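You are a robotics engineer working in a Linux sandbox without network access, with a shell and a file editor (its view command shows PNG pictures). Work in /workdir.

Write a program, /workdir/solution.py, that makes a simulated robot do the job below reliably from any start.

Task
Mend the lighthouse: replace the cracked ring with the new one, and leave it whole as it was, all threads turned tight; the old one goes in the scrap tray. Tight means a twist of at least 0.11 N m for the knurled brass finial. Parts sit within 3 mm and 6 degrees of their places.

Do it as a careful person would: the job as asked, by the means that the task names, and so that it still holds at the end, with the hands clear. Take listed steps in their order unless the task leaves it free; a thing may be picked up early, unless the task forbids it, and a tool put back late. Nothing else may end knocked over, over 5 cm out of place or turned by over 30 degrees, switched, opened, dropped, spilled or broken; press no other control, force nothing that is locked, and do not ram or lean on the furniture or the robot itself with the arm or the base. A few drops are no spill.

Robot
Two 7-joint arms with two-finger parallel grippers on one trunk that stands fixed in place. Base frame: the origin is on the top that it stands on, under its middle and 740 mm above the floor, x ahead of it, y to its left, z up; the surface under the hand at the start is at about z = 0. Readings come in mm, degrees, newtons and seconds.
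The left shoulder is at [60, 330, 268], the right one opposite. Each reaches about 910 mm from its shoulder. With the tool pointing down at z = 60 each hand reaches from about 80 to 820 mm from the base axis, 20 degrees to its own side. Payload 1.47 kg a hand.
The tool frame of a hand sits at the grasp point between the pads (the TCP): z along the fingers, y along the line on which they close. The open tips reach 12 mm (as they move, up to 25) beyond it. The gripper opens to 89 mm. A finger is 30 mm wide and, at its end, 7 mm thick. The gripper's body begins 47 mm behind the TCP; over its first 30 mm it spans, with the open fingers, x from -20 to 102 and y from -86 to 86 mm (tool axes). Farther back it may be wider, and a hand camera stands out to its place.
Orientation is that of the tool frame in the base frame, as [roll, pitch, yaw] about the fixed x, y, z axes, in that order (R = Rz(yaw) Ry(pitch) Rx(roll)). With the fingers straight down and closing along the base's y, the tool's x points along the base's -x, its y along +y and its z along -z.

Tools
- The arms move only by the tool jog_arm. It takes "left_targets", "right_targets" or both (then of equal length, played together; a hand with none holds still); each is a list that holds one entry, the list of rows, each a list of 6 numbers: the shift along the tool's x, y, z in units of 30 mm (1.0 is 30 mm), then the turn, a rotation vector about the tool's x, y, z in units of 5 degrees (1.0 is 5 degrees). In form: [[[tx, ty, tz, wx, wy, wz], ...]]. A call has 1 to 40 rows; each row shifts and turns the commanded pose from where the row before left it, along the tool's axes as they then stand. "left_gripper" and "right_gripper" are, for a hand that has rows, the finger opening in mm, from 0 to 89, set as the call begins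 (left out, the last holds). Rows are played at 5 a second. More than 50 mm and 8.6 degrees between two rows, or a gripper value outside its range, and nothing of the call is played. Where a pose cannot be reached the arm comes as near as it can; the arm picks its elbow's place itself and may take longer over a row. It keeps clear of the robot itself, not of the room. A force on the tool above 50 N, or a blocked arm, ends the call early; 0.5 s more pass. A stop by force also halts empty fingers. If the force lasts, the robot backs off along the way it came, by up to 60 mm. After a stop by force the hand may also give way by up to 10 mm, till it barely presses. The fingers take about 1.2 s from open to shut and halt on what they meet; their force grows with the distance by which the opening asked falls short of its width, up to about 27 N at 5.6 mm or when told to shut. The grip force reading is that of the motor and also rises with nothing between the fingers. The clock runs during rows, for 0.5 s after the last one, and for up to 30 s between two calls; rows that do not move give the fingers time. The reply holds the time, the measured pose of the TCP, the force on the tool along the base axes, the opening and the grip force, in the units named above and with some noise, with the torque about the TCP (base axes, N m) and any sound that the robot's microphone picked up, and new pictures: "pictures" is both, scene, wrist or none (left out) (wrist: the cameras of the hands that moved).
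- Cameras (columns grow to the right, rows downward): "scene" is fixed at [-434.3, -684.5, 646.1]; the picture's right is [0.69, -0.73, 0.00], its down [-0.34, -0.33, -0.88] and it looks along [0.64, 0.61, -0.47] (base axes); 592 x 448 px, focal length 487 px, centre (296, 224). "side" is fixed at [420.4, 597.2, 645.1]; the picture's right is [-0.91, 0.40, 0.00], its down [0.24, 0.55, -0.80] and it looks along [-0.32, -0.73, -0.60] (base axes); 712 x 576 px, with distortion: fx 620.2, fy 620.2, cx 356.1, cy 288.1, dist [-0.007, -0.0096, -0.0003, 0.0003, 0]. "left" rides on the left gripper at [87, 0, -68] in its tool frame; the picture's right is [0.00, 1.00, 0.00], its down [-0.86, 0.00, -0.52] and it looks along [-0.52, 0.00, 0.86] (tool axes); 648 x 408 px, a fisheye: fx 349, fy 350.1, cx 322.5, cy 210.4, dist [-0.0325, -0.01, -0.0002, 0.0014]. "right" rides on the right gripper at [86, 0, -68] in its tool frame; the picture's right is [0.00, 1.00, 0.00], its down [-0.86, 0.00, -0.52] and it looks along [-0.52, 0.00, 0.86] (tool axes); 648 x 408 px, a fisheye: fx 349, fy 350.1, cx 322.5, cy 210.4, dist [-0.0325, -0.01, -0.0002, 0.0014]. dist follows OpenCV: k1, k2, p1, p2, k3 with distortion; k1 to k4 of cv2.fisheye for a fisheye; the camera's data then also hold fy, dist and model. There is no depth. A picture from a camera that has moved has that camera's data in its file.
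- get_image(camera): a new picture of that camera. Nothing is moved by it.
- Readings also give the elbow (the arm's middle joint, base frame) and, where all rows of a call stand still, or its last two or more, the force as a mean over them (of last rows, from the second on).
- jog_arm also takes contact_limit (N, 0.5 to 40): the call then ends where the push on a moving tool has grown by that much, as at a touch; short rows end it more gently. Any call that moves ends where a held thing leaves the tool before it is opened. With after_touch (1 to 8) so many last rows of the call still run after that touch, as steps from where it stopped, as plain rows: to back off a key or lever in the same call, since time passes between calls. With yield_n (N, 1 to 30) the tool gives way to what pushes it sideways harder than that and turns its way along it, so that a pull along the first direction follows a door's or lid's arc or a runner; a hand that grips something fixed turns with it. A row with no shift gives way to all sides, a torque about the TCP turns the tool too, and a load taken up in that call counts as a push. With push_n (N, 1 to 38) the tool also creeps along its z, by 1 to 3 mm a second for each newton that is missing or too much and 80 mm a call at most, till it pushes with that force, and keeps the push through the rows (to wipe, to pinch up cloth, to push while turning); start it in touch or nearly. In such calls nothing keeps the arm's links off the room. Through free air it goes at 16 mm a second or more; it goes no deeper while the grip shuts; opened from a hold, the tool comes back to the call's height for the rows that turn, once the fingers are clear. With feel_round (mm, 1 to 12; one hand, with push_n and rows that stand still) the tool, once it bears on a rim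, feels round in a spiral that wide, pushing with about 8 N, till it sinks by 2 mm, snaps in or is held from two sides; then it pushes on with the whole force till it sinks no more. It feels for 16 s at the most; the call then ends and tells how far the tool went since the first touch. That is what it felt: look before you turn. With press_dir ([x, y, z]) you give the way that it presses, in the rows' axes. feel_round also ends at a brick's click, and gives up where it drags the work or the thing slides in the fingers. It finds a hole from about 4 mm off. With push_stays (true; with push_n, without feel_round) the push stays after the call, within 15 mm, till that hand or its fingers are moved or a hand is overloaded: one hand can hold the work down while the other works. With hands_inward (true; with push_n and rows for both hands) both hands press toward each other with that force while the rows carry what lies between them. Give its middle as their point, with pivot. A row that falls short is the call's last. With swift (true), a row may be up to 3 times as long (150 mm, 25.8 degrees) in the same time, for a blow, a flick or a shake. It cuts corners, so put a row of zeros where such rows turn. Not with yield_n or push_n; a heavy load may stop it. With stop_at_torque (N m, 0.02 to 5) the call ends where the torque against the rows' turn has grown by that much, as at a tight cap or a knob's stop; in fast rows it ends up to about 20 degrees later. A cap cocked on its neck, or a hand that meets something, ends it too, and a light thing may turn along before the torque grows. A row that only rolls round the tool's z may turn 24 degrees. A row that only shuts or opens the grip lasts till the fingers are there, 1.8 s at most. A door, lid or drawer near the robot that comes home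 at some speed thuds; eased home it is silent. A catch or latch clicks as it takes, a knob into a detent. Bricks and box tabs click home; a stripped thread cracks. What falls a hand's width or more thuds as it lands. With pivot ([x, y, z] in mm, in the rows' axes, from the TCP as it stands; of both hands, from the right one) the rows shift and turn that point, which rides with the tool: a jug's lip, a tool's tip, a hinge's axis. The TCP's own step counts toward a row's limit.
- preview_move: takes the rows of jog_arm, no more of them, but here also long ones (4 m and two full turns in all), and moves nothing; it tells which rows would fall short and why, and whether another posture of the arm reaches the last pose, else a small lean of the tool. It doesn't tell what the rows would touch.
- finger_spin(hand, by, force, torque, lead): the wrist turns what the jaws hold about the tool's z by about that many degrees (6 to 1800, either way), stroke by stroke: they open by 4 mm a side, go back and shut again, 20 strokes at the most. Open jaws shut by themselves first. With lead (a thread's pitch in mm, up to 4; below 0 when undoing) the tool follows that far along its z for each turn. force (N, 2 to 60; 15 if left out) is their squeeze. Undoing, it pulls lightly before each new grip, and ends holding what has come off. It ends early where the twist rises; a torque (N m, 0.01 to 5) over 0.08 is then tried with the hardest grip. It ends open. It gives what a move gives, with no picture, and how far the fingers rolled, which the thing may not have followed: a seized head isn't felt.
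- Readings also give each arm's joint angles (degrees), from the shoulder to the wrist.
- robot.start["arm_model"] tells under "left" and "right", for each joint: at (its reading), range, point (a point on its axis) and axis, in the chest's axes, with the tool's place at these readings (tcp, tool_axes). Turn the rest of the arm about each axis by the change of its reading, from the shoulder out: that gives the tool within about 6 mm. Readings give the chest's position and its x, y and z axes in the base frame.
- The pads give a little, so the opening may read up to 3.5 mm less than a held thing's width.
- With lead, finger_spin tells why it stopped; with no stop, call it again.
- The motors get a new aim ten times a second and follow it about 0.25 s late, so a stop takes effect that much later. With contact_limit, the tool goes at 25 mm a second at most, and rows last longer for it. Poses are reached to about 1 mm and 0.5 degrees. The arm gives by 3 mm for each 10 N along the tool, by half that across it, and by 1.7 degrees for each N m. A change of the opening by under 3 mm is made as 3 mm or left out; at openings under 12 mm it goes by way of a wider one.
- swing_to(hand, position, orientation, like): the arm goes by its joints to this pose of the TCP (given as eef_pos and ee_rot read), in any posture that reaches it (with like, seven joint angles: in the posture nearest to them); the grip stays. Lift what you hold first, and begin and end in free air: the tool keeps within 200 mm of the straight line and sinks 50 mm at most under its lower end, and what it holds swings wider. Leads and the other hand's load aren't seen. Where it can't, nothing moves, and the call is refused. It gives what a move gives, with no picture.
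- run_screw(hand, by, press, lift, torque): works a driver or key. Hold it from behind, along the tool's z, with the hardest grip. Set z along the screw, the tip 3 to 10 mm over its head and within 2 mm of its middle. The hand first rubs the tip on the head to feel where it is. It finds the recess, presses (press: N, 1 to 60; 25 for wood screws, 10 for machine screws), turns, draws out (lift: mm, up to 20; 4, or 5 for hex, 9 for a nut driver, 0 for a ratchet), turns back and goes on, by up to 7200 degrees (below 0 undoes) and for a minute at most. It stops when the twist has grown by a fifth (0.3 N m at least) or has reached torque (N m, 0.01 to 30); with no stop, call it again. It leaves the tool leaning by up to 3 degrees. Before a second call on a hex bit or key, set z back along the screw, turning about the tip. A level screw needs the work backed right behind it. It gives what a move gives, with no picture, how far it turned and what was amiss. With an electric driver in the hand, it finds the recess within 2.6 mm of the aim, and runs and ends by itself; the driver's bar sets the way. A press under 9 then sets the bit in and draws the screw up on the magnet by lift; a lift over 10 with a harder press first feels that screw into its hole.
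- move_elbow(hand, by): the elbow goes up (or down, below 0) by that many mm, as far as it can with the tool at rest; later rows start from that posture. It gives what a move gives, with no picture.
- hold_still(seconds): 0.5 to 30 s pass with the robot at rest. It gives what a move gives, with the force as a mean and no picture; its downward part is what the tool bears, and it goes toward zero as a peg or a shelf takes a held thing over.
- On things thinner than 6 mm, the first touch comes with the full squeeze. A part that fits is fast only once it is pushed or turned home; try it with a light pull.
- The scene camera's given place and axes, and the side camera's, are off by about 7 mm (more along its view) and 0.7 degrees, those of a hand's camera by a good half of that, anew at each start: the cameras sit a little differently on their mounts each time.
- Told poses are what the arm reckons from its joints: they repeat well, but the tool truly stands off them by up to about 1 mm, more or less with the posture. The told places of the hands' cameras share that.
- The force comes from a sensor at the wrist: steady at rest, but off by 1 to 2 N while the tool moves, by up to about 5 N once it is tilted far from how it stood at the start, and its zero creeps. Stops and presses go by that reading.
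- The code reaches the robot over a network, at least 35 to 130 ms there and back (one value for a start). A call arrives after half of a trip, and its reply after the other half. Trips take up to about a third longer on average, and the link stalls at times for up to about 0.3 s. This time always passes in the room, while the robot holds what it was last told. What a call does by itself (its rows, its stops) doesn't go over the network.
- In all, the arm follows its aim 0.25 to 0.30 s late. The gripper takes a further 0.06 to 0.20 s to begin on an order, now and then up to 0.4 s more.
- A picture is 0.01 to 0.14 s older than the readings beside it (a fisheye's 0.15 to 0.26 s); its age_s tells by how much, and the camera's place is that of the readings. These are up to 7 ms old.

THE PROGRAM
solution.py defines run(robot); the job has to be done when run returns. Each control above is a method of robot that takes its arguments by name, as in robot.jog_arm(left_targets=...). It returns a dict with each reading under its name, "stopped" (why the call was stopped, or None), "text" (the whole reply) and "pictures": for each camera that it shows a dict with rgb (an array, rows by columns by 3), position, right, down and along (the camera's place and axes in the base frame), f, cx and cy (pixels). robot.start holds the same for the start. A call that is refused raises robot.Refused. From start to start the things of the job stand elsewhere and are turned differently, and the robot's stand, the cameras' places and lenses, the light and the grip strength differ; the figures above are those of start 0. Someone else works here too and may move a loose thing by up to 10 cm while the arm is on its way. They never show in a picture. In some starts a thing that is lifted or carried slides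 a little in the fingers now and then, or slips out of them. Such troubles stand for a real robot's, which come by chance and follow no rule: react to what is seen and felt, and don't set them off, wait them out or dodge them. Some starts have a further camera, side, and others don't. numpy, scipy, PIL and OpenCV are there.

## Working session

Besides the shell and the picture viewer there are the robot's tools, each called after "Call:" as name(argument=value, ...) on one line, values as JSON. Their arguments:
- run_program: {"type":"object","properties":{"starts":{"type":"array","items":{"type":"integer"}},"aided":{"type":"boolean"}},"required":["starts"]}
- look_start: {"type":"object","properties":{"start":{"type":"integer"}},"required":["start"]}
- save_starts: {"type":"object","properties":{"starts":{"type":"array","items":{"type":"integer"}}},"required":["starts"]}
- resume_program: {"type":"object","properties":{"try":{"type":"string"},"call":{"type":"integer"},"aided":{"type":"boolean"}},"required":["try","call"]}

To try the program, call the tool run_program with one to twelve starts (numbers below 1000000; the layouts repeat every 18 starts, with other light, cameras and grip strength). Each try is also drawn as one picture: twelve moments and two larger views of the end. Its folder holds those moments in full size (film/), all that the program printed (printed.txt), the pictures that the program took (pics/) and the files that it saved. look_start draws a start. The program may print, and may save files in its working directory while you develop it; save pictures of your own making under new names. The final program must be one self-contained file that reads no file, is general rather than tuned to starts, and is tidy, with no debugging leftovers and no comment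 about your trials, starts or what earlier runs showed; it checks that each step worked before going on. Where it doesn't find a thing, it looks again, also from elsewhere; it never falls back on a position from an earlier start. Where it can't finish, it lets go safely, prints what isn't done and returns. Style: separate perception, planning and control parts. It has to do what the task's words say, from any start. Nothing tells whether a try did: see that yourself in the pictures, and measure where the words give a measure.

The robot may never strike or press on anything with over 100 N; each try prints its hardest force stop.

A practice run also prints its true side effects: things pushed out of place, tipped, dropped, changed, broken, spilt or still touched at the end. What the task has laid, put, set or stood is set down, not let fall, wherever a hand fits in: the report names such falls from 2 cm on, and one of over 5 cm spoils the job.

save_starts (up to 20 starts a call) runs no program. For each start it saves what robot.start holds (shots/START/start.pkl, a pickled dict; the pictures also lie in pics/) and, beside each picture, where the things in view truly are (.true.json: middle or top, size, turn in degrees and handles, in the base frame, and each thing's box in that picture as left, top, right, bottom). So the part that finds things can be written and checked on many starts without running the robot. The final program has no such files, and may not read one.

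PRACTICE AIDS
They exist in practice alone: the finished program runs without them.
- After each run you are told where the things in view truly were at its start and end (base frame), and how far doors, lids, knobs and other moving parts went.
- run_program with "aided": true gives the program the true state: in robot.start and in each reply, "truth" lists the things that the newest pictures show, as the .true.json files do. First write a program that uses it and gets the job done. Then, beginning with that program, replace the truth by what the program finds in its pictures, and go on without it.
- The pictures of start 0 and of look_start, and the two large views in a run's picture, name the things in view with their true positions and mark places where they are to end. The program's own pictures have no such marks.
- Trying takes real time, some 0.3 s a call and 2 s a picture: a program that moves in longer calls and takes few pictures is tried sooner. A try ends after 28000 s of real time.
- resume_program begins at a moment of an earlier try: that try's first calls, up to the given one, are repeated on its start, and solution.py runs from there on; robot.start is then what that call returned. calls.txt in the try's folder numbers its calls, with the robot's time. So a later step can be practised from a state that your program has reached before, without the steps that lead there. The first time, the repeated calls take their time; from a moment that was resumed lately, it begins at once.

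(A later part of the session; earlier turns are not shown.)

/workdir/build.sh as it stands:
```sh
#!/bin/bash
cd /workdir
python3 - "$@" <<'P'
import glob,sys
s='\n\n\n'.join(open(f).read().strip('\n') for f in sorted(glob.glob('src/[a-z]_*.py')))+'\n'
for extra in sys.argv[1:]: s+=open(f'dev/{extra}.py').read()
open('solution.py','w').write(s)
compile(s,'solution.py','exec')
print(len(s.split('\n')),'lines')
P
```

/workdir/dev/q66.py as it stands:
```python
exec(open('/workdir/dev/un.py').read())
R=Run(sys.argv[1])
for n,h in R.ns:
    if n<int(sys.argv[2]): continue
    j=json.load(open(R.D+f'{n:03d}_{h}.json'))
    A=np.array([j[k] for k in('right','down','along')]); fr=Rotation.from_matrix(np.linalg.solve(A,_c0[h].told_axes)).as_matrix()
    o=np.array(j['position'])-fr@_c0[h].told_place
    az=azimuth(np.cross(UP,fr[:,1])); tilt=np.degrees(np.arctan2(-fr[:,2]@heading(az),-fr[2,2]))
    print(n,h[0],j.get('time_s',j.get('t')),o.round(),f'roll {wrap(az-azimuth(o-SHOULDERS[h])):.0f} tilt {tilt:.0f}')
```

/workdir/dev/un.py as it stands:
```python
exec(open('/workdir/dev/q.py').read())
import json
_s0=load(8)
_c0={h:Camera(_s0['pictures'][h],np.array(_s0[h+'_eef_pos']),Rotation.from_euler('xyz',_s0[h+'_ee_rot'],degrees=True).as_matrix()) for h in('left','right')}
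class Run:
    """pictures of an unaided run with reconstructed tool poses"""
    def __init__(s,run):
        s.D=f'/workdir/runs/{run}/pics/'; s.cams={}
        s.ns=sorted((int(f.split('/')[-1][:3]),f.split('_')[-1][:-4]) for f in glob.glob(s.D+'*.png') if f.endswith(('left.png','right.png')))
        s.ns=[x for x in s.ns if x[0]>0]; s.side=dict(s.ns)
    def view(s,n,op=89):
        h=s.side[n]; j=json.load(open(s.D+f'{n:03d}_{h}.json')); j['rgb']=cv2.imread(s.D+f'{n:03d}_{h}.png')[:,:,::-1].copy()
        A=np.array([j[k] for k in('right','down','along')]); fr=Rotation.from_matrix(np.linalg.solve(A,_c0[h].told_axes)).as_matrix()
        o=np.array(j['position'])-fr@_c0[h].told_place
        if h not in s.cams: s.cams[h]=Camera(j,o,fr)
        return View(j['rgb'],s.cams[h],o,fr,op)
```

View /workdir/runs/064_start233/film.png

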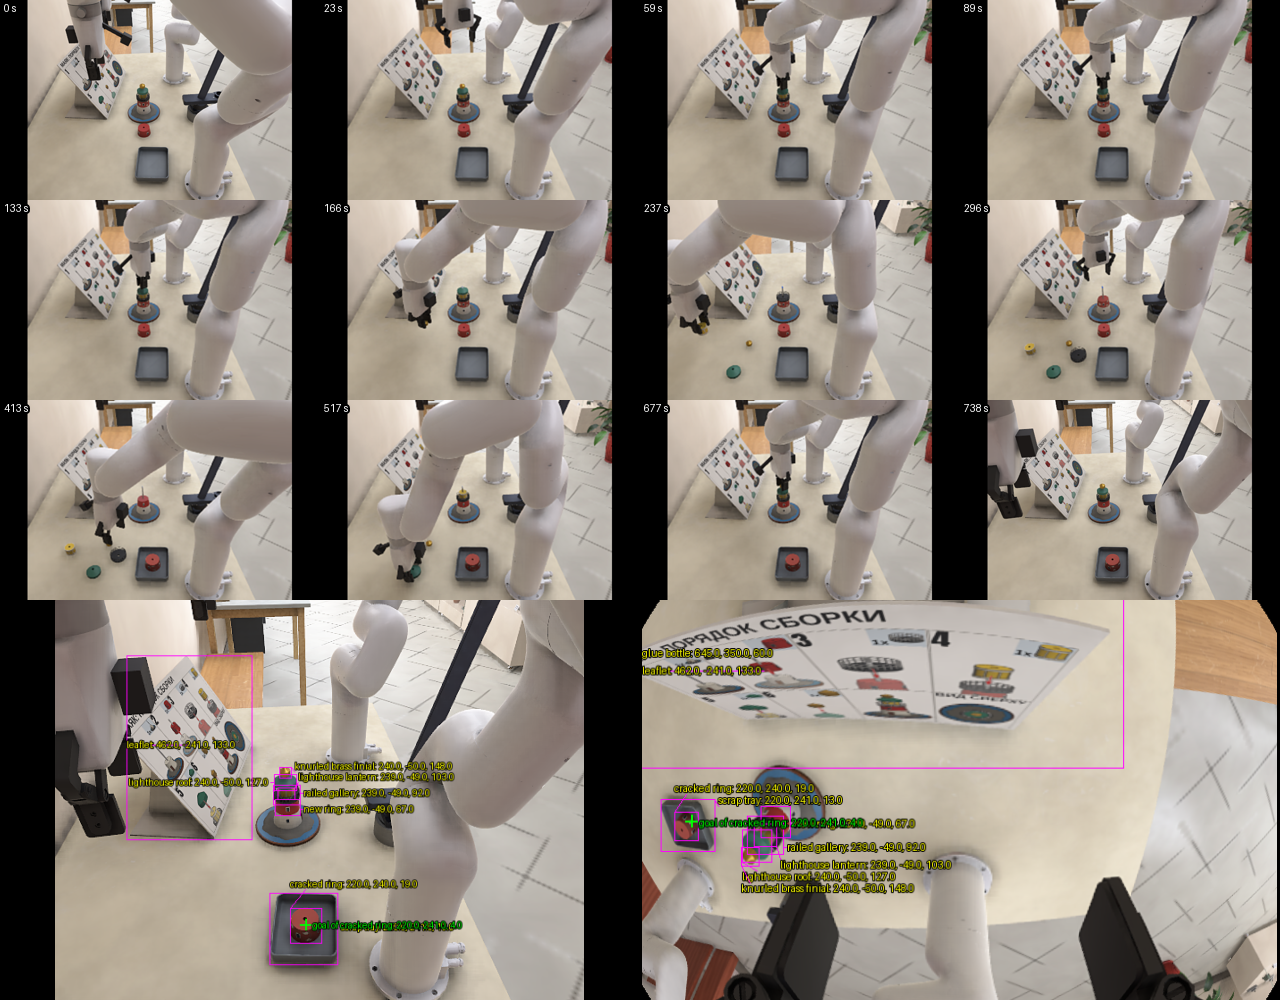

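View /workdir/runs/064_start232/film.png

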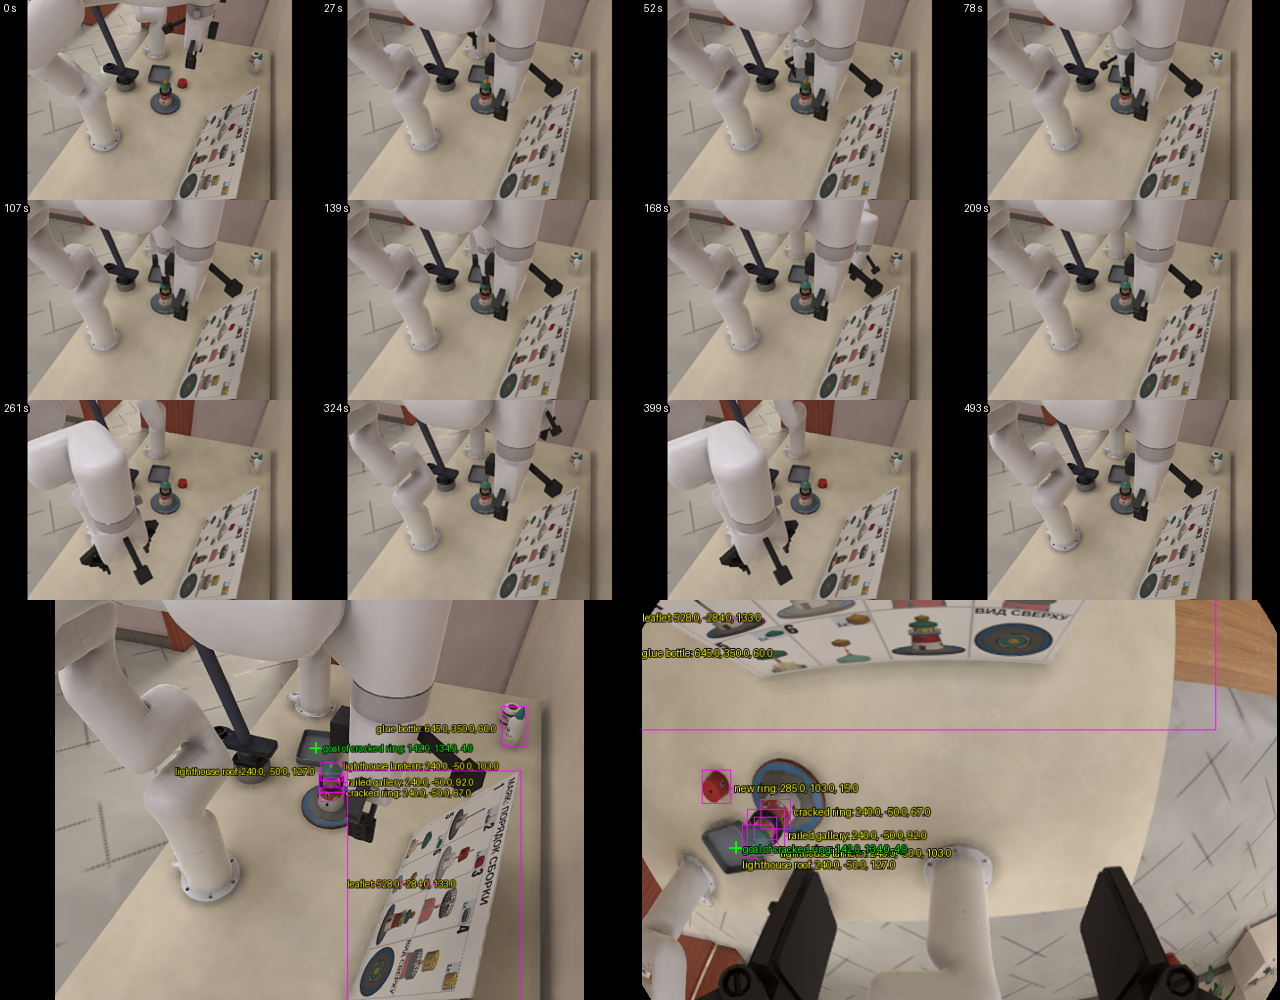

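```bash
cd /workdir; python3 dev/q66.py 064_start233 0; grep -n get_image runs/064_start233/calls.txt | tr '\n' ';' | sed 's/ s get_image//g'
```

```text
9 l None [397. 360. 399.] roll 0 tilt -0
11 r None [ 399. -359.  399.] roll -0 tilt -0
16 l None [237. -44. 344.] roll 0 tilt 0
24 l None [241. -50. 310.] roll -0 tilt -0
28 l None [ 285. -139.  200.] roll -0 tilt -0
32 l None [242. -50. 200.] roll -90 tilt -0
36 l None [241. -50. 200.] roll 90 tilt -0
40 l None [240. -49. 200.] roll 0 tilt -0
44 l None [242. -50. 198.] roll -90 tilt -0
98 l None [379. 130. 132.] roll 0 tilt 0
106 l None [378. 131. 132.] roll 0 tilt 0
110 l None [240. -50. 195.] roll 0 tilt -0
122 l None [420. 250. 130.] roll -0 tilt -0
130 l None [419. 250. 129.] roll 0 tilt -0
134 l None [241. -50. 210.] roll 0 tilt -1
144 l None [520. 149. 143.] roll -0 tilt -0
152 l None [521. 150. 144.] roll 0 tilt 1
156 l None [239. -50. 194.] roll -0 tilt -0
167 l None [338. 191. 130.] roll 0 tilt 0
176 l None [338. 190. 130.] roll -0 tilt -0
181 l None [256. -81. 185.] roll 0 tilt -0
186 l None [233. -46. 199.] roll 31 tilt -30
197 l None [277. 270. 123.] roll -141 tilt -30
206 l None [280. 265. 126.] roll -141 tilt -32
212 l None [253.  52. 130.] roll -18 tilt 0
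218 l None [278. 127. 120.] roll -81 tilt -30
221 l None [248.  84.  29.] roll -71 tilt -30
229 l None [247. -49. 199.] roll -94 tilt -30
239 l None [249. -48. 201.] roll -94 tilt -30
254 l None [249. -48. 202.] roll -95 tilt -30
261 l None [341. 189. 130.] roll -0 tilt -0
264 l None [340. 189.  24.] roll -0 tilt -0
270 l None [240. -50. 194.] roll 0 tilt -0
286 l None [239. -51. 196.] roll -0 tilt -0
292 l None [517. 151. 142.] roll 0 tilt 0
296 l None [518. 150.  38.] roll -0 tilt -0
303 l None [239. -49. 209.] roll 0 tilt -0
318 l None [241. -48. 209.] roll -0 tilt 0
323 l None [418. 250. 129.] roll 0 tilt 0
328 l None [420. 250.  25.] roll 0 tilt 0
336 l None [239. -49. 195.] roll 0 tilt -0
352 l None [239. -51. 195.] roll 1 tilt 1
357 l None [378. 130. 132.] roll 0 tilt -0
360 l None [378. 130.  26.] roll -0 tilt -0
368 l None [239. -51. 198.] roll 90 tilt -0
385 l None [238. -51. 197.] roll 90 tilt -0
429 l None [238. -51. 197.] roll 81 tilt 0
433 l None [325. 183. 225.] roll -0 tilt -0
7:7 14.5;9:9 15.8;13:13 22.9;20:20 26.6;23:23 29.7;26:26 34.4;29:29 41.5;32:32 46.2;35:35 52.1;74:74 166.1;81:81 178.7;85:85 183.7;95:95 202.2;102:102 214.9;106:106 220.4;114:114 238.5;121:121 251.1;125:125 256.6;135:135 277.3;143:143 291.3;147:147 296.7;152:152 301.3;162:162 325.3;170:170 339.3;176:176 346.4;181:181 352.2;184:184 358.8;191:191 369.8;201:201 382.6;215:215 405.7;221:221 415.4;224:224 422.0;230:230 432.9;245:245 457.7;250:250 463.9;254:254 471.8;261:261 482.6;275:275 504.3;280:280 510.4;284:284 518.1;292:292 530.4;307:307 552.1;312:312 557.7;315:315 564.3;322:322 575.1;339:339 601.5;379:379 730.7;383:383 735.2;
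```

```bash
cd /workdir && printf 'def run(robot):\n    robot.get_image(camera="scene")\n' > solution.py
```

```text
(no output)
```

Call:
resume_program(try="064_start233", call=106)

```text
start 233: the program ran to its end; ended at 220 s after 1 calls; force stops 0; side effects: none; picture: runs/065_start233/film.png
truly, at the start (base frame, mm): new ring middle [244.0, 77.0, 15.0], turned -56.0 degrees; railed gallery middle [240.0, -50.0, 92.0], turned -90.0 degrees; lighthouse lantern middle [240.0, -50.0, 103.0], turned -90.0 degrees; lighthouse roof middle [240.0, -50.0, 127.0], turned -90.0 degrees; knurled brass finial middle [240.0, -50.0, 148.0], turned -90.0 degrees; cracked ring middle [240.0, -50.0, 67.0], turned -90.0 degrees; mayak scrap top [220.0, 241.0, 4.0], turned -97.0 degrees; leaflet middle [462.0, -241.0, 133.0], turned -100.0 degrees; scrap tray middle [220.0, 241.0, 13.0], turned -97.0 degrees; lighthouse rock middle [240.0, -50.0, 73.0], turned -90.0 degrees
truly, at the end (base frame, mm): new ring middle [244.0, 77.0, 15.0], turned -56.0 degrees; railed gallery middle [240.0, -50.0, 92.0], turned -90.0 degrees; lighthouse lantern middle [240.0, -50.0, 103.0], turned -90.0 degrees; lighthouse roof middle [421.0, 250.0, 10.0], turned -47.0 degrees; knurled brass finial middle [380.0, 130.0, 11.0], turned 33.0 degrees; cracked ring middle [240.0, -50.0, 67.0], turned -90.0 degrees; mayak scrap top [220.0, 241.0, 4.0], turned -97.0 degrees; lighthouse rock middle [240.0, -50.0, 73.0], turned -90.0 degrees; leaflet middle [462.0, -241.0, 133.0], turned -100.0 degrees; scrap tray middle [220.0, 241.0, 13.0], turned -97.0 degrees
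```

Call:
resume_program(try="064_start233", call=307)

```text
start 233: the program ran to its end; ended at 556 s after 1 calls; force stops 0; side effects: none; picture: runs/066_start233/film.png
truly, at the start (base frame, mm): new ring middle [244.0, 77.0, 15.0], turned -56.0 degrees; railed gallery middle [240.0, -50.0, 92.0], turned -90.0 degrees; lighthouse lantern middle [240.0, -50.0, 103.0], turned -90.0 degrees; lighthouse roof middle [240.0, -50.0, 127.0], turned -90.0 degrees; knurled brass finial middle [240.0, -50.0, 148.0], turned -90.0 degrees; cracked ring middle [240.0, -50.0, 67.0], turned -90.0 degrees; mayak scrap top [220.0, 241.0, 4.0], turned -97.0 degrees; leaflet middle [462.0, -241.0, 133.0], turned -100.0 degrees; scrap tray middle [220.0, 241.0, 13.0], turned -97.0 degrees; lighthouse rock middle [240.0, -50.0, 73.0], turned -90.0 degrees
truly, at the end (base frame, mm): new ring middle [241.0, -50.0, 67.0], turned -95.0 degrees; railed gallery middle [341.0, 189.0, 10.0], turned -52.0 degrees; lighthouse lantern middle [520.0, 150.0, 14.0], turned -52.0 degrees; lighthouse roof middle [421.0, 250.0, 10.0], turned -47.0 degrees; knurled brass finial middle [380.0, 130.0, 11.0], turned 33.0 degrees; cracked ring middle [218.0, 240.0, 19.0], turned 152.0 degrees; mayak scrap top [220.0, 241.0, 4.0], turned -97.0 degrees; lighthouse rock middle [240.0, -50.0, 73.0], turned -90.0 degrees; leaflet middle [462.0, -241.0, 133.0], turned -100.0 degrees; scrap tray middle [220.0, 241.0, 13.0], turned -97.0 degrees
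```

```bash
cd /workdir && ./build.sh && cmp solution.py dev/final_v4.py && echo restored
```

```text
2044 lines
restored
```

View /workdir/runs/066_start233/film.png

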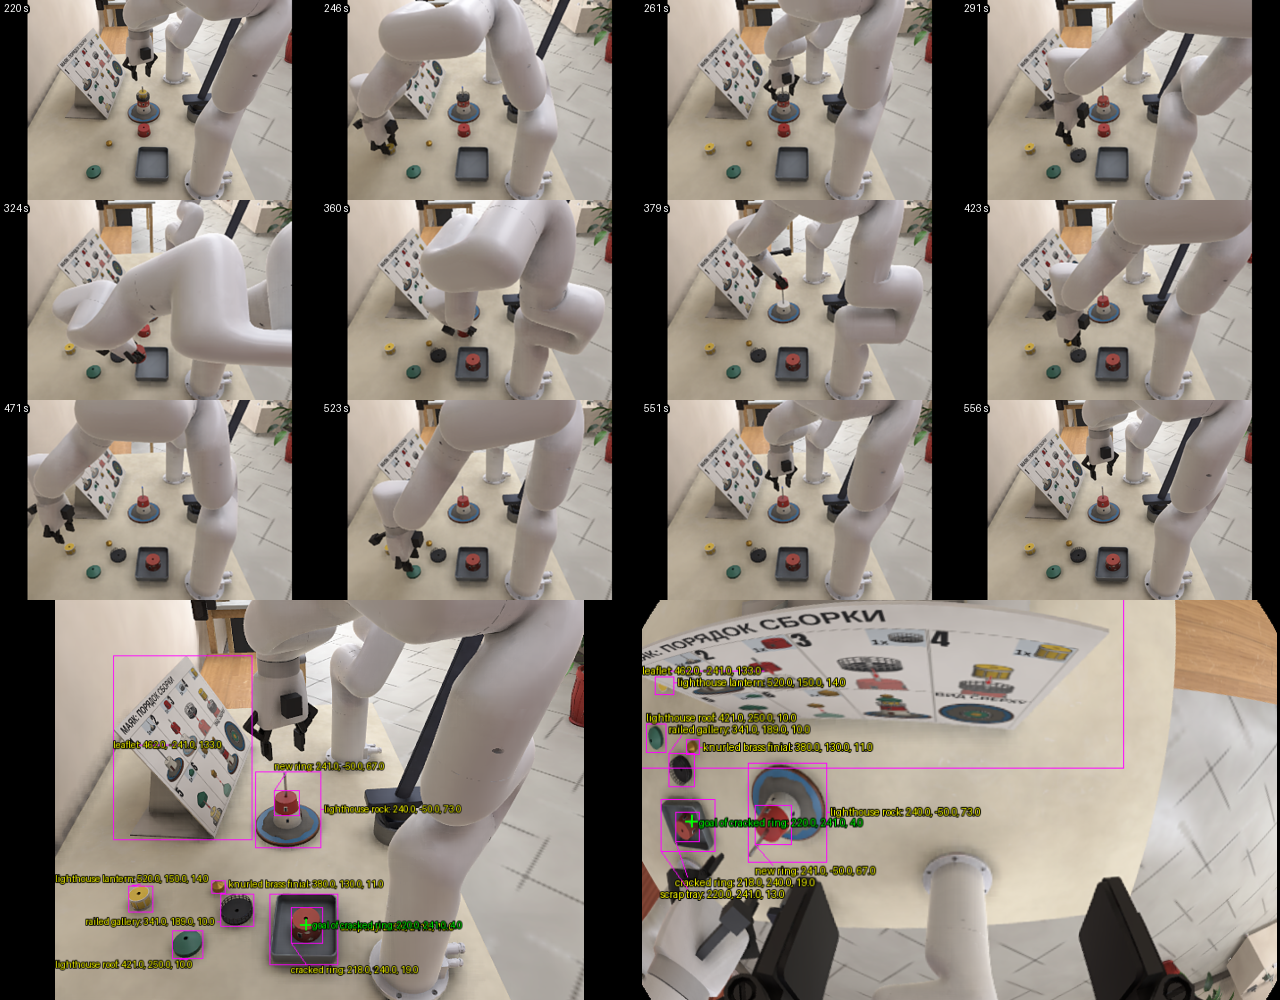

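```bash
cd /workdir && sed -n '195,232p' runs/064_start233/calls.txt | tr '\n' ';'; echo; sed -n '195,232p' runs/066_start233/calls.txt | tr '\n' ';'; echo; tail -5 runs/066_start233/calls.txt; cat runs/066_start233/printed.txt
```

```text
195 375.8 s hold_still;196 377.1 s jog_arm;197 378.1 s hold_still;198 379.2 s hold_still;199 381.5 s jog_arm;200 382.6 s hold_still;201 382.6 s get_image;202 384.0 s jog_arm;203 388.0 s jog_arm;204 392.0 s jog_arm;205 394.4 s jog_arm;206 395.5 s hold_still;207 396.6 s jog_arm;208 397.7 s hold_still;209 399.0 s jog_arm;210 400.1 s hold_still;211 401.3 s jog_arm;212 402.9 s jog_arm;213 404.6 s jog_arm;214 405.6 s hold_still;215 405.7 s get_image;216 406.5 s preview_move;217 406.6 s preview_move;218 413.3 s jog_arm;219 414.2 s move_elbow;220 415.3 s hold_still;221 415.4 s get_image;222 420.9 s jog_arm;223 422.0 s hold_still;224 422.0 s get_image;225 423.7 s jog_arm;226 425.6 s jog_arm;227 425.9 s preview_move;228 431.8 s jog_arm;229 432.8 s hold_still;230 432.9 s get_image;231 434.2 s jog_arm;232 438.1 s jog_arm;
195 376.1 s hold_still;196 377.2 s jog_arm;197 378.3 s hold_still;198 379.4 s hold_still;199 381.7 s jog_arm;200 382.7 s hold_still;201 382.8 s get_image;202 384.1 s jog_arm;203 388.2 s jog_arm;204 389.2 s jog_arm;205 391.7 s jog_arm;206 392.8 s hold_still;207 394.8 s jog_arm;208 395.9 s hold_still;209 397.9 s jog_arm;210 399.0 s hold_still;211 400.2 s jog_arm;212 401.8 s jog_arm;213 403.4 s jog_arm;214 404.5 s hold_still;215 404.6 s get_image;216 405.4 s preview_move;217 405.5 s preview_move;218 412.2 s jog_arm;219 413.4 s move_elbow;220 414.4 s hold_still;221 414.5 s get_image;222 420.0 s jog_arm;223 421.1 s hold_still;224 421.1 s get_image;225 423.2 s jog_arm;226 425.1 s jog_arm;227 425.4 s preview_move;228 431.3 s jog_arm;229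 432.3 s hold_still;230 432.4 s get_image;231 433.7 s jog_arm;232 437.6 s jog_arm;
304 553.5 s jog_arm
305 555.0 s jog_arm
306 556.0 s hold_still
307 556.1 s get_image
308 556.2 s get_image
```

Call:
run_program(starts=[237,238,239,240,241,242,243,244,245,246,247,248])

```text
start 237: the program ran to its end; ended at 810 s after 418 calls; force stops 0; side effects: none; picture: runs/067_start237/film.png
truly, at the start (base frame, mm): new ring middle [198.0, 76.0, 15.0], turned -116.0 degrees; railed gallery middle [240.0, -50.0, 92.0], turned -90.0 degrees; lighthouse lantern middle [240.0, -50.0, 103.0], turned -90.0 degrees; lighthouse roof middle [240.0, -50.0, 127.0], turned -90.0 degrees; knurled brass finial middle [240.0, -50.0, 148.0], turned -90.0 degrees; cracked ring middle [240.0, -50.0, 67.0], turned -90.0 degrees; mayak scrap top [194.0, 274.0, 4.0], turned -105.0 degrees; leaflet middle [468.0, -180.0, 133.0], turned -99.0 degrees; lighthouse rock middle [240.0, -50.0, 73.0], turned -90.0 degrees; scrap tray middle [194.0, 274.0, 13.0], turned -105.0 degrees
truly, at the end (base frame, mm): new ring middle [240.0, -51.0, 67.0], turned -178.0 degrees; railed gallery middle [240.0, -50.0, 92.0], turned -90.0 degrees; lighthouse lantern middle [240.0, -50.0, 103.0], turned -91.0 degrees; lighthouse roof middle [240.0, -50.0, 127.0], turned -89.0 degrees; knurled brass finial middle [240.0, -51.0, 148.0], turned 60.0 degrees; cracked ring middle [194.0, 273.0, 19.0], turned 82.0 degrees; mayak scrap top [194.0, 274.0, 4.0], turned -105.0 degrees; leaflet middle [468.0, -180.0, 133.0], turned -99.0 degrees; glue bottle middle [645.0, 350.0, 60.0], turned -90.0 degrees
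Trying again: the gallery has left the fingers.
The finial bore a twist of 0.15 N m.
The lighthouse is mended.

start 238: the program ran to its end; ended at 697 s after 372 calls; force stops 0; side effects: none; picture: runs/067_start238/film.png
truly, at the start (base frame, mm): new ring middle [293.0, 54.0, 15.0], turned -179.0 degrees; railed gallery middle [240.0, -50.0, 92.0], turned -90.0 degrees; lighthouse lantern middle [240.0, -50.0, 103.0], turned -90.0 degrees; lighthouse roof middle [240.0, -50.0, 127.0], turned -90.0 degrees; knurled brass finial middle [240.0, -50.0, 148.0], turned -90.0 degrees; cracked ring middle [240.0, -50.0, 67.0], turned -90.0 degrees; mayak scrap top [154.0, 159.0, 4.0], turned -113.0 degrees; leaflet middle [508.0, -346.0, 133.0], turned -77.0 degrees; lighthouse rock middle [240.0, -50.0, 73.0], turned -90.0 degrees; scrap tray middle [154.0, 159.0, 13.0], turned -113.0 degrees
truly, at the end (base frame, mm): new ring middle [240.0, -50.0, 67.0], turned 179.0 degrees; railed gallery middle [240.0, -50.0, 92.0], turned -93.0 degrees; lighthouse lantern middle [240.0, -50.0, 103.0], turned -90.0 degrees; lighthouse roof middle [240.0, -50.0, 127.0], turned -91.0 degrees; knurled brass finial middle [240.0, -50.0, 148.0], turned 85.0 degrees; cracked ring middle [155.0, 158.0, 19.0], turned 174.0 degrees; mayak scrap top [154.0, 159.0, 4.0], turned -113.0 degrees; leaflet middle [508.0, -346.0, 133.0], turned -77.0 degrees; glue bottle middle [645.0, 350.0, 60.0], turned -90.0 degrees
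The finial bore a twist of 0.15 N m.
The lighthouse is mended.

start 239: the program ran to its end; ended at 709 s after 365 calls; force stops 0; side effects: none; picture: runs/067_start239/film.png
truly, at the start (base frame, mm): new ring middle [246.0, 26.0, 15.0], turned 131.0 degrees; railed gallery middle [190.0, -100.0, 92.0], turned -90.0 degrees; lighthouse lantern middle [190.0, -100.0, 103.0], turned -90.0 degrees; lighthouse roof middle [190.0, -100.0, 127.0], turned -90.0 degrees; knurled brass finial middle [190.0, -100.0, 148.0], turned -90.0 degrees; cracked ring middle [190.0, -100.0, 67.0], turned -90.0 degrees; mayak scrap top [206.0, 245.0, 4.0], turned -118.0 degrees; leaflet middle [467.0, -394.0, 133.0], turned -90.0 degrees; lighthouse rock middle [190.0, -100.0, 73.0], turned -90.0 degrees
truly, at the end (base frame, mm): new ring middle [190.0, -100.0, 67.0], turned 89.0 degrees; railed gallery middle [190.0, -101.0, 92.0], turned -90.0 degrees; lighthouse lantern middle [189.0, -101.0, 103.0], turned -90.0 degrees; lighthouse roof middle [190.0, -100.0, 127.0], turned -89.0 degrees; knurled brass finial middle [190.0, -100.0, 148.0], turned 82.0 degrees; cracked ring middle [207.0, 244.0, 19.0], turned 89.0 degrees; mayak scrap top [206.0, 245.0, 4.0], turned -118.0 degrees; leaflet middle [467.0, -394.0, 133.0], turned -90.0 degrees; glue bottle middle [595.0, 300.0, 60.0], turned -90.0 degrees; paint pot middle [585.0, 400.0, 26.0], turned -60.0 degrees
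The finial bore a twist of 0.15 N m.
The lighthouse is mended.

start 240: the program ran to its end; ended at 962 s after 499 calls; force stops 0; side effects: none; picture: runs/067_start240/film.png
truly, at the start (base frame, mm): new ring middle [270.0, 378.0, 15.0], turned 126.0 degrees; railed gallery middle [240.0, 250.0, 92.0], turned -90.0 degrees; lighthouse lantern middle [240.0, 250.0, 103.0], turned -90.0 degrees; lighthouse roof middle [240.0, 250.0, 127.0], turned -90.0 degrees; knurled brass finial middle [240.0, 250.0, 148.0], turned -90.0 degrees; cracked ring middle [240.0, 250.0, 67.0], turned -90.0 degrees; mayak scrap top [210.0, 540.0, 4.0], turned -85.0 degrees; leaflet middle [467.0, -3.0, 133.0], turned -78.0 degrees; glue bottle middle [645.0, 650.0, 60.0], turned -90.0 degrees; scrap tray middle [210.0, 540.0, 13.0], turned -85.0 degrees; paint pot middle [635.0, 750.0, 26.0], turned -60.0 degrees; lighthouse rock middle [240.0, 250.0, 73.0], turned -90.0 degrees
truly, at the end (base frame, mm): new ring middle [240.0, 250.0, 67.0], turned -90.0 degrees; railed gallery middle [240.0, 249.0, 92.0], turned -90.0 degrees; lighthouse lantern middle [240.0, 250.0, 103.0], turned -93.0 degrees; lighthouse roof middle [239.0, 249.0, 127.0], turned -91.0 degrees; knurled brass finial middle [240.0, 250.0, 148.0], turned 104.0 degrees; cracked ring middle [210.0, 540.0, 19.0], turned -149.0 degrees; mayak scrap top [210.0, 540.0, 4.0], turned -85.0 degrees; scrap tray middle [210.0, 540.0, 13.0], turned -85.0 degrees
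Trying again: the right arm was stopped on its way.
The finial bore a twist of 0.15 N m.
The lighthouse is mended.

start 241: the program ran to its end; ended at 880 s after 473 calls; force stops 0; side effects: none; picture: runs/067_start241/film.png
truly, at the start (base frame, mm): new ring middle [232.0, 6.0, 15.0], turned -165.0 degrees; railed gallery middle [140.0, -50.0, 92.0], turned -90.0 degrees; lighthouse lantern middle [140.0, -50.0, 103.0], turned -90.0 degrees; lighthouse roof middle [140.0, -50.0, 127.0], turned -90.0 degrees; knurled brass finial middle [140.0, -50.0, 148.0], turned -90.0 degrees; cracked ring middle [140.0, -50.0, 67.0], turned -90.0 degrees; mayak scrap top [101.0, 191.0, 4.0], turned -96.0 degrees; leaflet middle [461.0, -195.0, 133.0], turned -94.0 degrees; glue bottle middle [545.0, 350.0, 60.0], turned -90.0 degrees; scrap tray middle [101.0, 191.0, 13.0], turned -96.0 degrees; lighthouse rock middle [140.0, -50.0, 73.0], turned -90.0 degrees
truly, at the end (base frame, mm): new ring middle [140.0, -51.0, 67.0], turned -180.0 degrees; railed gallery middle [140.0, -51.0, 79.0], turned 150.0 degrees; lighthouse lantern middle [140.0, -51.0, 103.0], turned -90.0 degrees; lighthouse roof middle [140.0, -50.0, 127.0], turned -89.0 degrees; knurled brass finial middle [140.0, -50.0, 148.0], turned 77.0 degrees; cracked ring middle [100.0, 191.0, 19.0], turned -132.0 degrees; mayak scrap top [101.0, 191.0, 4.0], turned -96.0 degrees; leaflet middle [461.0, -195.0, 133.0], turned -94.0 degrees; glue bottle middle [545.0, 350.0, 60.0], turned -90.0 degrees; paint pot middle [535.0, 450.0, 26.0], turned -60.0 degrees
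Trying again: the gallery has left the fingers.
Trying again: the new ring has left the fingers.
The finial bore a twist of 0.15 N m.
The lighthouse is mended.

start 242: the program ran to its end; ended at 912 s after 495 calls; force stops 0; side effects: none; picture: runs/067_start242/film.png
truly, at the start (base frame, mm): new ring middle [184.0, 237.0, 15.0], turned -43.0 degrees; railed gallery middle [240.0, 150.0, 92.0], turned -90.0 degrees; lighthouse lantern middle [240.0, 150.0, 103.0], turned -90.0 degrees; lighthouse roof middle [240.0, 150.0, 127.0], turned -90.0 degrees; knurled brass finial middle [240.0, 150.0, 148.0], turned -90.0 degrees; cracked ring middle [240.0, 150.0, 67.0], turned -90.0 degrees; mayak scrap top [175.0, 476.0, 4.0], turned -85.0 degrees; scrap tray middle [175.0, 476.0, 13.0], turned -85.0 degrees; lighthouse rock middle [240.0, 150.0, 73.0], turned -90.0 degrees; leaflet middle [534.0, -88.0, 133.0], turned -98.0 degrees; glue bottle middle [645.0, 550.0, 60.0], turned -90.0 degrees; paint pot middle [635.0, 650.0, 26.0], turned -60.0 degrees
truly, at the end (base frame, mm): new ring middle [241.0, 151.0, 67.0], turned 1.0 degrees; railed gallery middle [240.0, 151.0, 92.0], turned -91.0 degrees; lighthouse lantern middle [241.0, 150.0, 103.0], turned -90.0 degrees; lighthouse roof middle [240.0, 151.0, 127.0], turned -90.0 degrees; knurled brass finial middle [240.0, 150.0, 148.0], turned 78.0 degrees; cracked ring middle [175.0, 476.0, 19.0], turned -16.0 degrees; mayak scrap top [175.0, 476.0, 4.0], turned -85.0 degrees; leaflet middle [534.0, -88.0, 133.0], turned -98.0 degrees
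The finial bore a twist of 0.15 N m.
The lighthouse is mended.

start 243: the program ran to its end; ended at 704 s after 381 calls; force stops 0; side effects: none; picture: runs/067_start243/film.png
truly, at the start (base frame, mm): new ring middle [124.0, 21.0, 15.0], turned 125.0 degrees; railed gallery middle [190.0, -100.0, 92.0], turned -90.0 degrees; lighthouse lantern middle [190.0, -100.0, 103.0], turned -90.0 degrees; lighthouse roof middle [190.0, -100.0, 127.0], turned -90.0 degrees; knurled brass finial middle [190.0, -100.0, 148.0], turned -90.0 degrees; cracked ring middle [190.0, -100.0, 67.0], turned -90.0 degrees; mayak scrap top [250.0, 236.0, 4.0], turned -119.0 degrees; leaflet middle [456.0, -409.0, 133.0], turned -104.0 degrees; scrap tray middle [250.0, 236.0, 13.0], turned -119.0 degrees; lighthouse rock middle [190.0, -100.0, 73.0], turned -90.0 degrees; glue bottle middle [595.0, 300.0, 60.0], turned -90.0 degrees
truly, at the end (base frame, mm): new ring middle [190.0, -99.0, 67.0], turned 180.0 degrees; railed gallery middle [190.0, -100.0, 92.0], turned -90.0 degrees; lighthouse lantern middle [190.0, -99.0, 103.0], turned -90.0 degrees; lighthouse roof middle [190.0, -100.0, 127.0], turned -89.0 degrees; knurled brass finial middle [190.0, -99.0, 148.0], turned 83.0 degrees; cracked ring middle [250.0, 237.0, 19.0], turned -155.0 degrees; mayak scrap top [250.0, 236.0, 4.0], turned -119.0 degrees; leaflet middle [456.0, -409.0, 133.0], turned -104.0 degrees; glue bottle middle [595.0, 300.0, 60.0], turned -90.0 degrees; paint pot middle [585.0, 400.0, 26.0], turned -60.0 degrees; scrap tray middle [250.0, 236.0, 13.0], turned -119.0 degrees
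The finial bore a twist of 0.15 N m.
The lighthouse is mended.

start 244: the program ran to its end; ended at 986 s after 522 calls; force stops 0; side effects: none; picture: runs/067_start244/film.png
truly, at the start (base frame, mm): new ring middle [244.0, 142.0, 15.0], turned 5.0 degrees; railed gallery middle [290.0, 276.0, 92.0], turned 45.0 degrees; lighthouse lantern middle [290.0, 276.0, 103.0], turned 45.0 degrees; lighthouse roof middle [290.0, 276.0, 127.0], turned 45.0 degrees; knurled brass finial middle [290.0, 276.0, 148.0], turned 45.0 degrees; cracked ring middle [290.0, 276.0, 67.0], turned 45.0 degrees; mayak scrap top [70.0, 156.0, 4.0], turned 27.0 degrees; leaflet middle [381.0, 675.0, 133.0], turned 60.0 degrees; lighthouse rock middle [290.0, 276.0, 73.0], turned 45.0 degrees
truly, at the end (base frame, mm): new ring middle [290.0, 277.0, 67.0], turned 45.0 degrees; railed gallery middle [290.0, 276.0, 92.0], turned 44.0 degrees; lighthouse lantern middle [290.0, 276.0, 103.0], turned 45.0 degrees; lighthouse roof middle [290.0, 276.0, 127.0], turned 45.0 degrees; knurled brass finial middle [290.0, 276.0, 148.0], turned -142.0 degrees; cracked ring middle [69.0, 155.0, 19.0], turned 118.0 degrees; mayak scrap top [70.0, 156.0, 4.0], turned 27.0 degrees; leaflet middle [381.0, 675.0, 133.0], turned 60.0 degrees
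Trying again: the new ring has left the fingers.
The finial bore a twist of 0.15 N m.
The lighthouse is mended.

start 245: the program ran to its end; ended at 680 s after 371 calls; force stops 0; side effects: none; picture: runs/067_start245/film.png
truly, at the start (base frame, mm): new ring middle [267.0, 54.0, 15.0], turned 136.0 degrees; railed gallery middle [240.0, -50.0, 92.0], turned -90.0 degrees; lighthouse lantern middle [240.0, -50.0, 103.0], turned -90.0 degrees; lighthouse roof middle [240.0, -50.0, 127.0], turned -90.0 degrees; knurled brass finial middle [240.0, -50.0, 148.0], turned -90.0 degrees; cracked ring middle [240.0, -50.0, 67.0], turned -90.0 degrees; mayak scrap top [134.0, 123.0, 4.0], turned -108.0 degrees; leaflet middle [471.0, -277.0, 133.0], turned -99.0 degrees; lighthouse rock middle [240.0, -50.0, 73.0], turned -90.0 degrees; scrap tray middle [134.0, 123.0, 13.0], turned -108.0 degrees
truly, at the end (base frame, mm): new ring middle [240.0, -51.0, 67.0], turned 91.0 degrees; railed gallery middle [240.0, -50.0, 92.0], turned -90.0 degrees; lighthouse lantern middle [240.0, -50.0, 103.0], turned -90.0 degrees; lighthouse roof middle [241.0, -50.0, 127.0], turned -94.0 degrees; knurled brass finial middle [240.0, -50.0, 148.0], turned -95.0 degrees; cracked ring middle [135.0, 124.0, 19.0], turned -166.0 degrees; mayak scrap top [134.0, 123.0, 4.0], turned -108.0 degrees; leaflet middle [471.0, -277.0, 133.0], turned -99.0 degrees; glue bottle middle [645.0, 350.0, 60.0], turned -90.0 degrees
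The finial bore a twist of 0.15 N m.
The lighthouse is mended.

start 246: the program ran to its end; ended at 881 s after 480 calls; force stops 0; side effects: none; picture: runs/067_start246/film.png
truly, at the start (base frame, mm): new ring middle [142.0, 13.0, 15.0], turned -152.0 degrees; railed gallery middle [190.0, -100.0, 92.0], turned -90.0 degrees; lighthouse lantern middle [190.0, -100.0, 103.0], turned -90.0 degrees; lighthouse roof middle [190.0, -100.0, 127.0], turned -90.0 degrees; knurled brass finial middle [190.0, -100.0, 148.0], turned -90.0 degrees; cracked ring middle [190.0, -100.0, 67.0], turned -90.0 degrees; mayak scrap top [288.0, 227.0, 4.0], turned -96.0 degrees; leaflet middle [513.0, -259.0, 133.0], turned -79.0 degrees; scrap tray middle [288.0, 227.0, 13.0], turned -96.0 degrees; lighthouse rock middle [190.0, -100.0, 73.0], turned -90.0 degrees; glue bottle middle [595.0, 300.0, 60.0], turned -90.0 degrees
truly, at the end (base frame, mm): new ring middle [191.0, -100.0, 67.0], turned 180.0 degrees; railed gallery middle [190.0, -100.0, 92.0], turned -90.0 degrees; lighthouse lantern middle [190.0, -100.0, 103.0], turned -94.0 degrees; lighthouse roof middle [190.0, -99.0, 127.0], turned -80.0 degrees; knurled brass finial middle [190.0, -100.0, 148.0], turned 81.0 degrees; cracked ring middle [288.0, 227.0, 19.0], turned -145.0 degrees; mayak scrap top [288.0, 227.0, 4.0], turned -96.0 degrees; leaflet middle [513.0, -259.0, 133.0], turned -79.0 degrees; glue bottle middle [595.0, 300.0, 60.0], turned -90.0 degrees; paint pot middle [585.0, 400.0, 26.0], turned -60.0 degrees; scrap tray middle [288.0, 227.0, 13.0], turned -96.0 degrees
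Trying again: the roof has left the fingers.
Trying again: the lantern is not where it was.
Trying again: the lantern is not where it was.
Trying again: the lantern is not where it was.
Trying again: the roof has left the fingers.
The finial bore a twist of 0.15 N m.
The lighthouse is mended.

start 247: the program ran to its end; ended at 722 s after 375 calls; force stops 0; side effects: none; picture: runs/067_start247/film.png
truly, at the start (base frame, mm): new ring middle [106.0, 68.0, 15.0], turned -168.0 degrees; railed gallery middle [190.0, -50.0, 92.0], turned -90.0 degrees; lighthouse lantern middle [190.0, -50.0, 103.0], turned -90.0 degrees; lighthouse roof middle [190.0, -50.0, 127.0], turned -90.0 degrees; knurled brass finial middle [190.0, -50.0, 148.0], turned -90.0 degrees; cracked ring middle [190.0, -50.0, 67.0], turned -90.0 degrees; mayak scrap top [266.0, 168.0, 4.0], turned -59.0 degrees; leaflet middle [491.0, -230.0, 133.0], turned -108.0 degrees; scrap tray middle [266.0, 168.0, 13.0], turned -59.0 degrees; lighthouse rock middle [190.0, -50.0, 73.0], turned -90.0 degrees; glue bottle middle [595.0, 350.0, 60.0], turned -90.0 degrees
truly, at the end (base frame, mm): new ring middle [191.0, -50.0, 67.0], turned -90.0 degrees; railed gallery middle [190.0, -50.0, 92.0], turned -90.0 degrees; lighthouse lantern middle [190.0, -50.0, 103.0], turned -90.0 degrees; lighthouse roof middle [190.0, -50.0, 127.0], turned -90.0 degrees; knurled brass finial middle [190.0, -50.0, 148.0], turned 74.0 degrees; cracked ring middle [266.0, 168.0, 19.0], turned -128.0 degrees; mayak scrap top [266.0, 168.0, 4.0], turned -59.0 degrees; leaflet middle [491.0, -230.0, 133.0], turned -108.0 degrees; glue bottle middle [595.0, 350.0, 60.0], turned -90.0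 degrees; paint pot middle [585.0, 450.0, 26.0], turned -60.0 degrees
The finial bore a twist of 0.15 N m.
The lighthouse is mended.

start 248: the program ran to its end; ended at 763 s after 412 calls; force stops 0; side effects: none; picture: runs/067_start248/film.png
truly, at the start (base frame, mm): new ring middle [126.0, 61.0, 15.0], turned -158.0 degrees; railed gallery middle [190.0, -100.0, 92.0], turned -90.0 degrees; lighthouse lantern middle [190.0, -100.0, 103.0], turned -90.0 degrees; lighthouse roof middle [190.0, -100.0, 127.0], turned -90.0 degrees; knurled brass finial middle [190.0, -100.0, 148.0], turned -90.0 degrees; cracked ring middle [190.0, -100.0, 67.0], turned -90.0 degrees; mayak scrap top [317.0, 170.0, 4.0], turned -53.0 degrees; leaflet middle [490.0, -311.0, 133.0], turned -108.0 degrees; scrap tray middle [317.0, 170.0, 13.0], turned -53.0 degrees; glue bottle middle [595.0, 300.0, 60.0], turned -90.0 degrees; lighthouse rock middle [190.0, -100.0, 73.0], turned -90.0 degrees
truly, at the end (base frame, mm): new ring middle [190.0, -101.0, 67.0], turned -90.0 degrees; railed gallery middle [190.0, -100.0, 92.0], turned -90.0 degrees; lighthouse lantern middle [190.0, -100.0, 103.0], turned -90.0 degrees; lighthouse roof middle [190.0, -100.0, 127.0], turned -90.0 degrees; knurled brass finial middle [190.0, -100.0, 148.0], turned 73.0 degrees; cracked ring middle [317.0, 169.0, 19.0], turned -83.0 degrees; mayak scrap top [317.0, 170.0, 4.0], turned -53.0 degrees; leaflet middle [490.0, -311.0, 133.0], turned -108.0 degrees; glue bottle middle [595.0, 300.0, 60.0], turned -90.0 degrees; paint pot middle [585.0, 400.0, 26.0], turned -60.0 degrees; scrap tray middle [317.0, 170.0, 13.0], turned -53.0 degrees
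Trying again: the cracked ring has left the fingers.
Trying again: the new ring is not where it was.
The finial bore a twist of 0.15 N m.
The lighthouse is mended.
```

```bash
cd /workdir && cmp solution.py dev/final_v4.py && echo "solution.py is v4"; cat runs/067_start241/printed.txt; python3 dev/q66.py 067_start241 120; grep -n get_image runs/067_start241/calls.txt | cut -d: -f2 | sed 's/ s get_image//' | tr '\n' ';'; cat dev/un.py
```

```text
solution.py is v4
Trying again: the gallery has left the fingers.
Trying again: the new ring has left the fingers.
The finial bore a twist of 0.15 N m.
The lighthouse is mended.
126 l None [380. 290. 129.] roll -0 tilt -0
135 l None [380. 291. 136.] roll -0 tilt 0
141 l None [140. -49. 209.] roll 10 tilt 0
151 l None [261. 111. 144.] roll -0 tilt -0
159 l None [260. 111. 144.] roll -0 tilt 1
164 l None [140. -48. 194.] roll 20 tilt -0
178 l None [531. 168. 345.] roll -120 tilt -0
182 l None [440.  81. 345.] roll -54 tilt -0
188 l None [469. 148. 119.] roll 37 tilt 0
192 l None [456. 168. 120.] roll 75 tilt 0
196 l None [467. 125. 119.] roll -0 tilt -0
201 l None [175. -49. 185.] roll 75 tilt -0
217 l None [149. -49. 200.] roll -81 tilt -30
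229 l None [165. 168. 125.] roll -144 tilt -30
238 l None [157. 168. 125.] roll -141 tilt -30
244 l None [257. -21. 129.] roll -0 tilt -0
249 l None [281.  44. 121.] roll -90 tilt -30
253 l None [240.  11.  29.] roll -81 tilt -30
261 l None [302.   8. 344.] roll -0 tilt -0
265 l None [258. -16. 344.] roll -40 tilt 0
271 l None [264. -51. 120.] roll -19 tilt -0
275 l None [241. -46. 119.] roll -56 tilt -0
279 l None [282.   7. 120.] roll 95 tilt -0
286 l None [264. -50. 130.] roll -18 tilt -0
291 l None [297.  30. 119.] roll -79 tilt -30
294 l None [264. -10.  29.] roll -71 tilt -30
300 l None [148. -47. 199.] roll -86 tilt -30
318 l None [148. -48. 199.] roll -86 tilt -30
323 l None [437. 142. 130.] roll -0 tilt -0
326 l None [437. 142.  24.] roll -0 tilt -0
335 l None [139. -49. 193.] roll 15 tilt -0
349 l None [141. -50. 193.] roll 15 tilt -1
388 l None [141. -49. 193.] roll 15 tilt -1
393 l None [260. 111. 144.] roll -0 tilt -0
397 l None [260. 110.  39.] roll -0 tilt -0
403 l None [141. -51. 208.] roll 10 tilt -0
416 l None [141. -49. 208.] roll 10 tilt 0
422 l None [379. 291. 130.] roll -1 tilt 0
425 l None [379. 291.  24.] roll -0 tilt -0
432 l None [141. -49. 194.] roll -0 tilt -0
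447 l None [141. -49. 194.] roll -0 tilt 2
452 l None [338. 170. 133.] roll -0 tilt 0
455 l None [339. 170.  28.] roll -0 tilt -1
463 l None [138. -49. 198.] roll 90 tilt -0
478 l None [139. -50. 198.] roll 90 tilt -0
518 l None [139. -49. 198.] roll 80 tilt -0
523 l None [152.  19. 225.] roll -0 tilt -0
8 15.8;10 17.2;15 25.6;23 30.6;26 34.9;29 41.3;32 48.7;36 54.5;39 60.5;79 177.3;87 191.3;91 196.9;99 214.0;107 228.0;112 235.3;121 252.9;128 265.9;133 270.8;145 297.4;149 302.1;154 309.4;158 313.4;162 318.7;166 326.1;181 343.4;192 367.1;200 381.8;206 390.3;211 399.1;214 405.8;222 419.2;226 424.0;231 428.8;235 432.7;239 441.4;245 450.8;250 458.8;253 465.3;259 473.6;275 501.9;280 511.0;283 517.8;291 532.2;305 552.0;342 610.4;347 614.8;350 621.4;356 629.2;369 650.1;374 656.8;377 663.5;384 675.5;398 696.6;403 702.8;406 709.5;414 722.1;428 744.9;465 868.2;470 874.7;exec(open('/workdir/dev/q.py').read())
import json
_s0=load(8)
_c0={h:Camera(_s0['pictures'][h],np.array(_s0[h+'_eef_pos']),Rotation.from_euler('xyz',_s0[h+'_ee_rot'],degrees=True).as_matrix()) for h in('left','right')}
class Run:
    """pictures of an unaided run with reconstructed tool poses"""
    def __init__(s,run):
        s.D=f'/workdir/runs/{run}/pics/'; s.cams={}
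        s.ns=sorted((int(f.split('/')[-1][:3]),f.split('_')[-1][:-4]) for f in glob.glob(s.D+'*.png') if f.endswith(('left.png','right.png')))
        s.ns=[x for x in s.ns if x[0]>0]; s.side=dict(s.ns)
    def view(s,n,op=89):
        h=s.side[n]; j=json.load(open(s.D+f'{n:03d}_{h}.json')); j['rgb']=cv2.imread(s.D+f'{n:03d}_{h}.png')[:,:,::-1].copy()
        A=np.array([j[k] for k in('right','down','along')]); fr=Rotation.from_matrix(np.linalg.solve(A,_c0[h].told_axes)).as_matrix()
        o=np.array(j['position'])-fr@_c0[h].told_place
        if h not in s.cams: s.cams[h]=Camera(j,o,fr)
        return View(j['rgb'],s.cams[h],o,fr,op)
```

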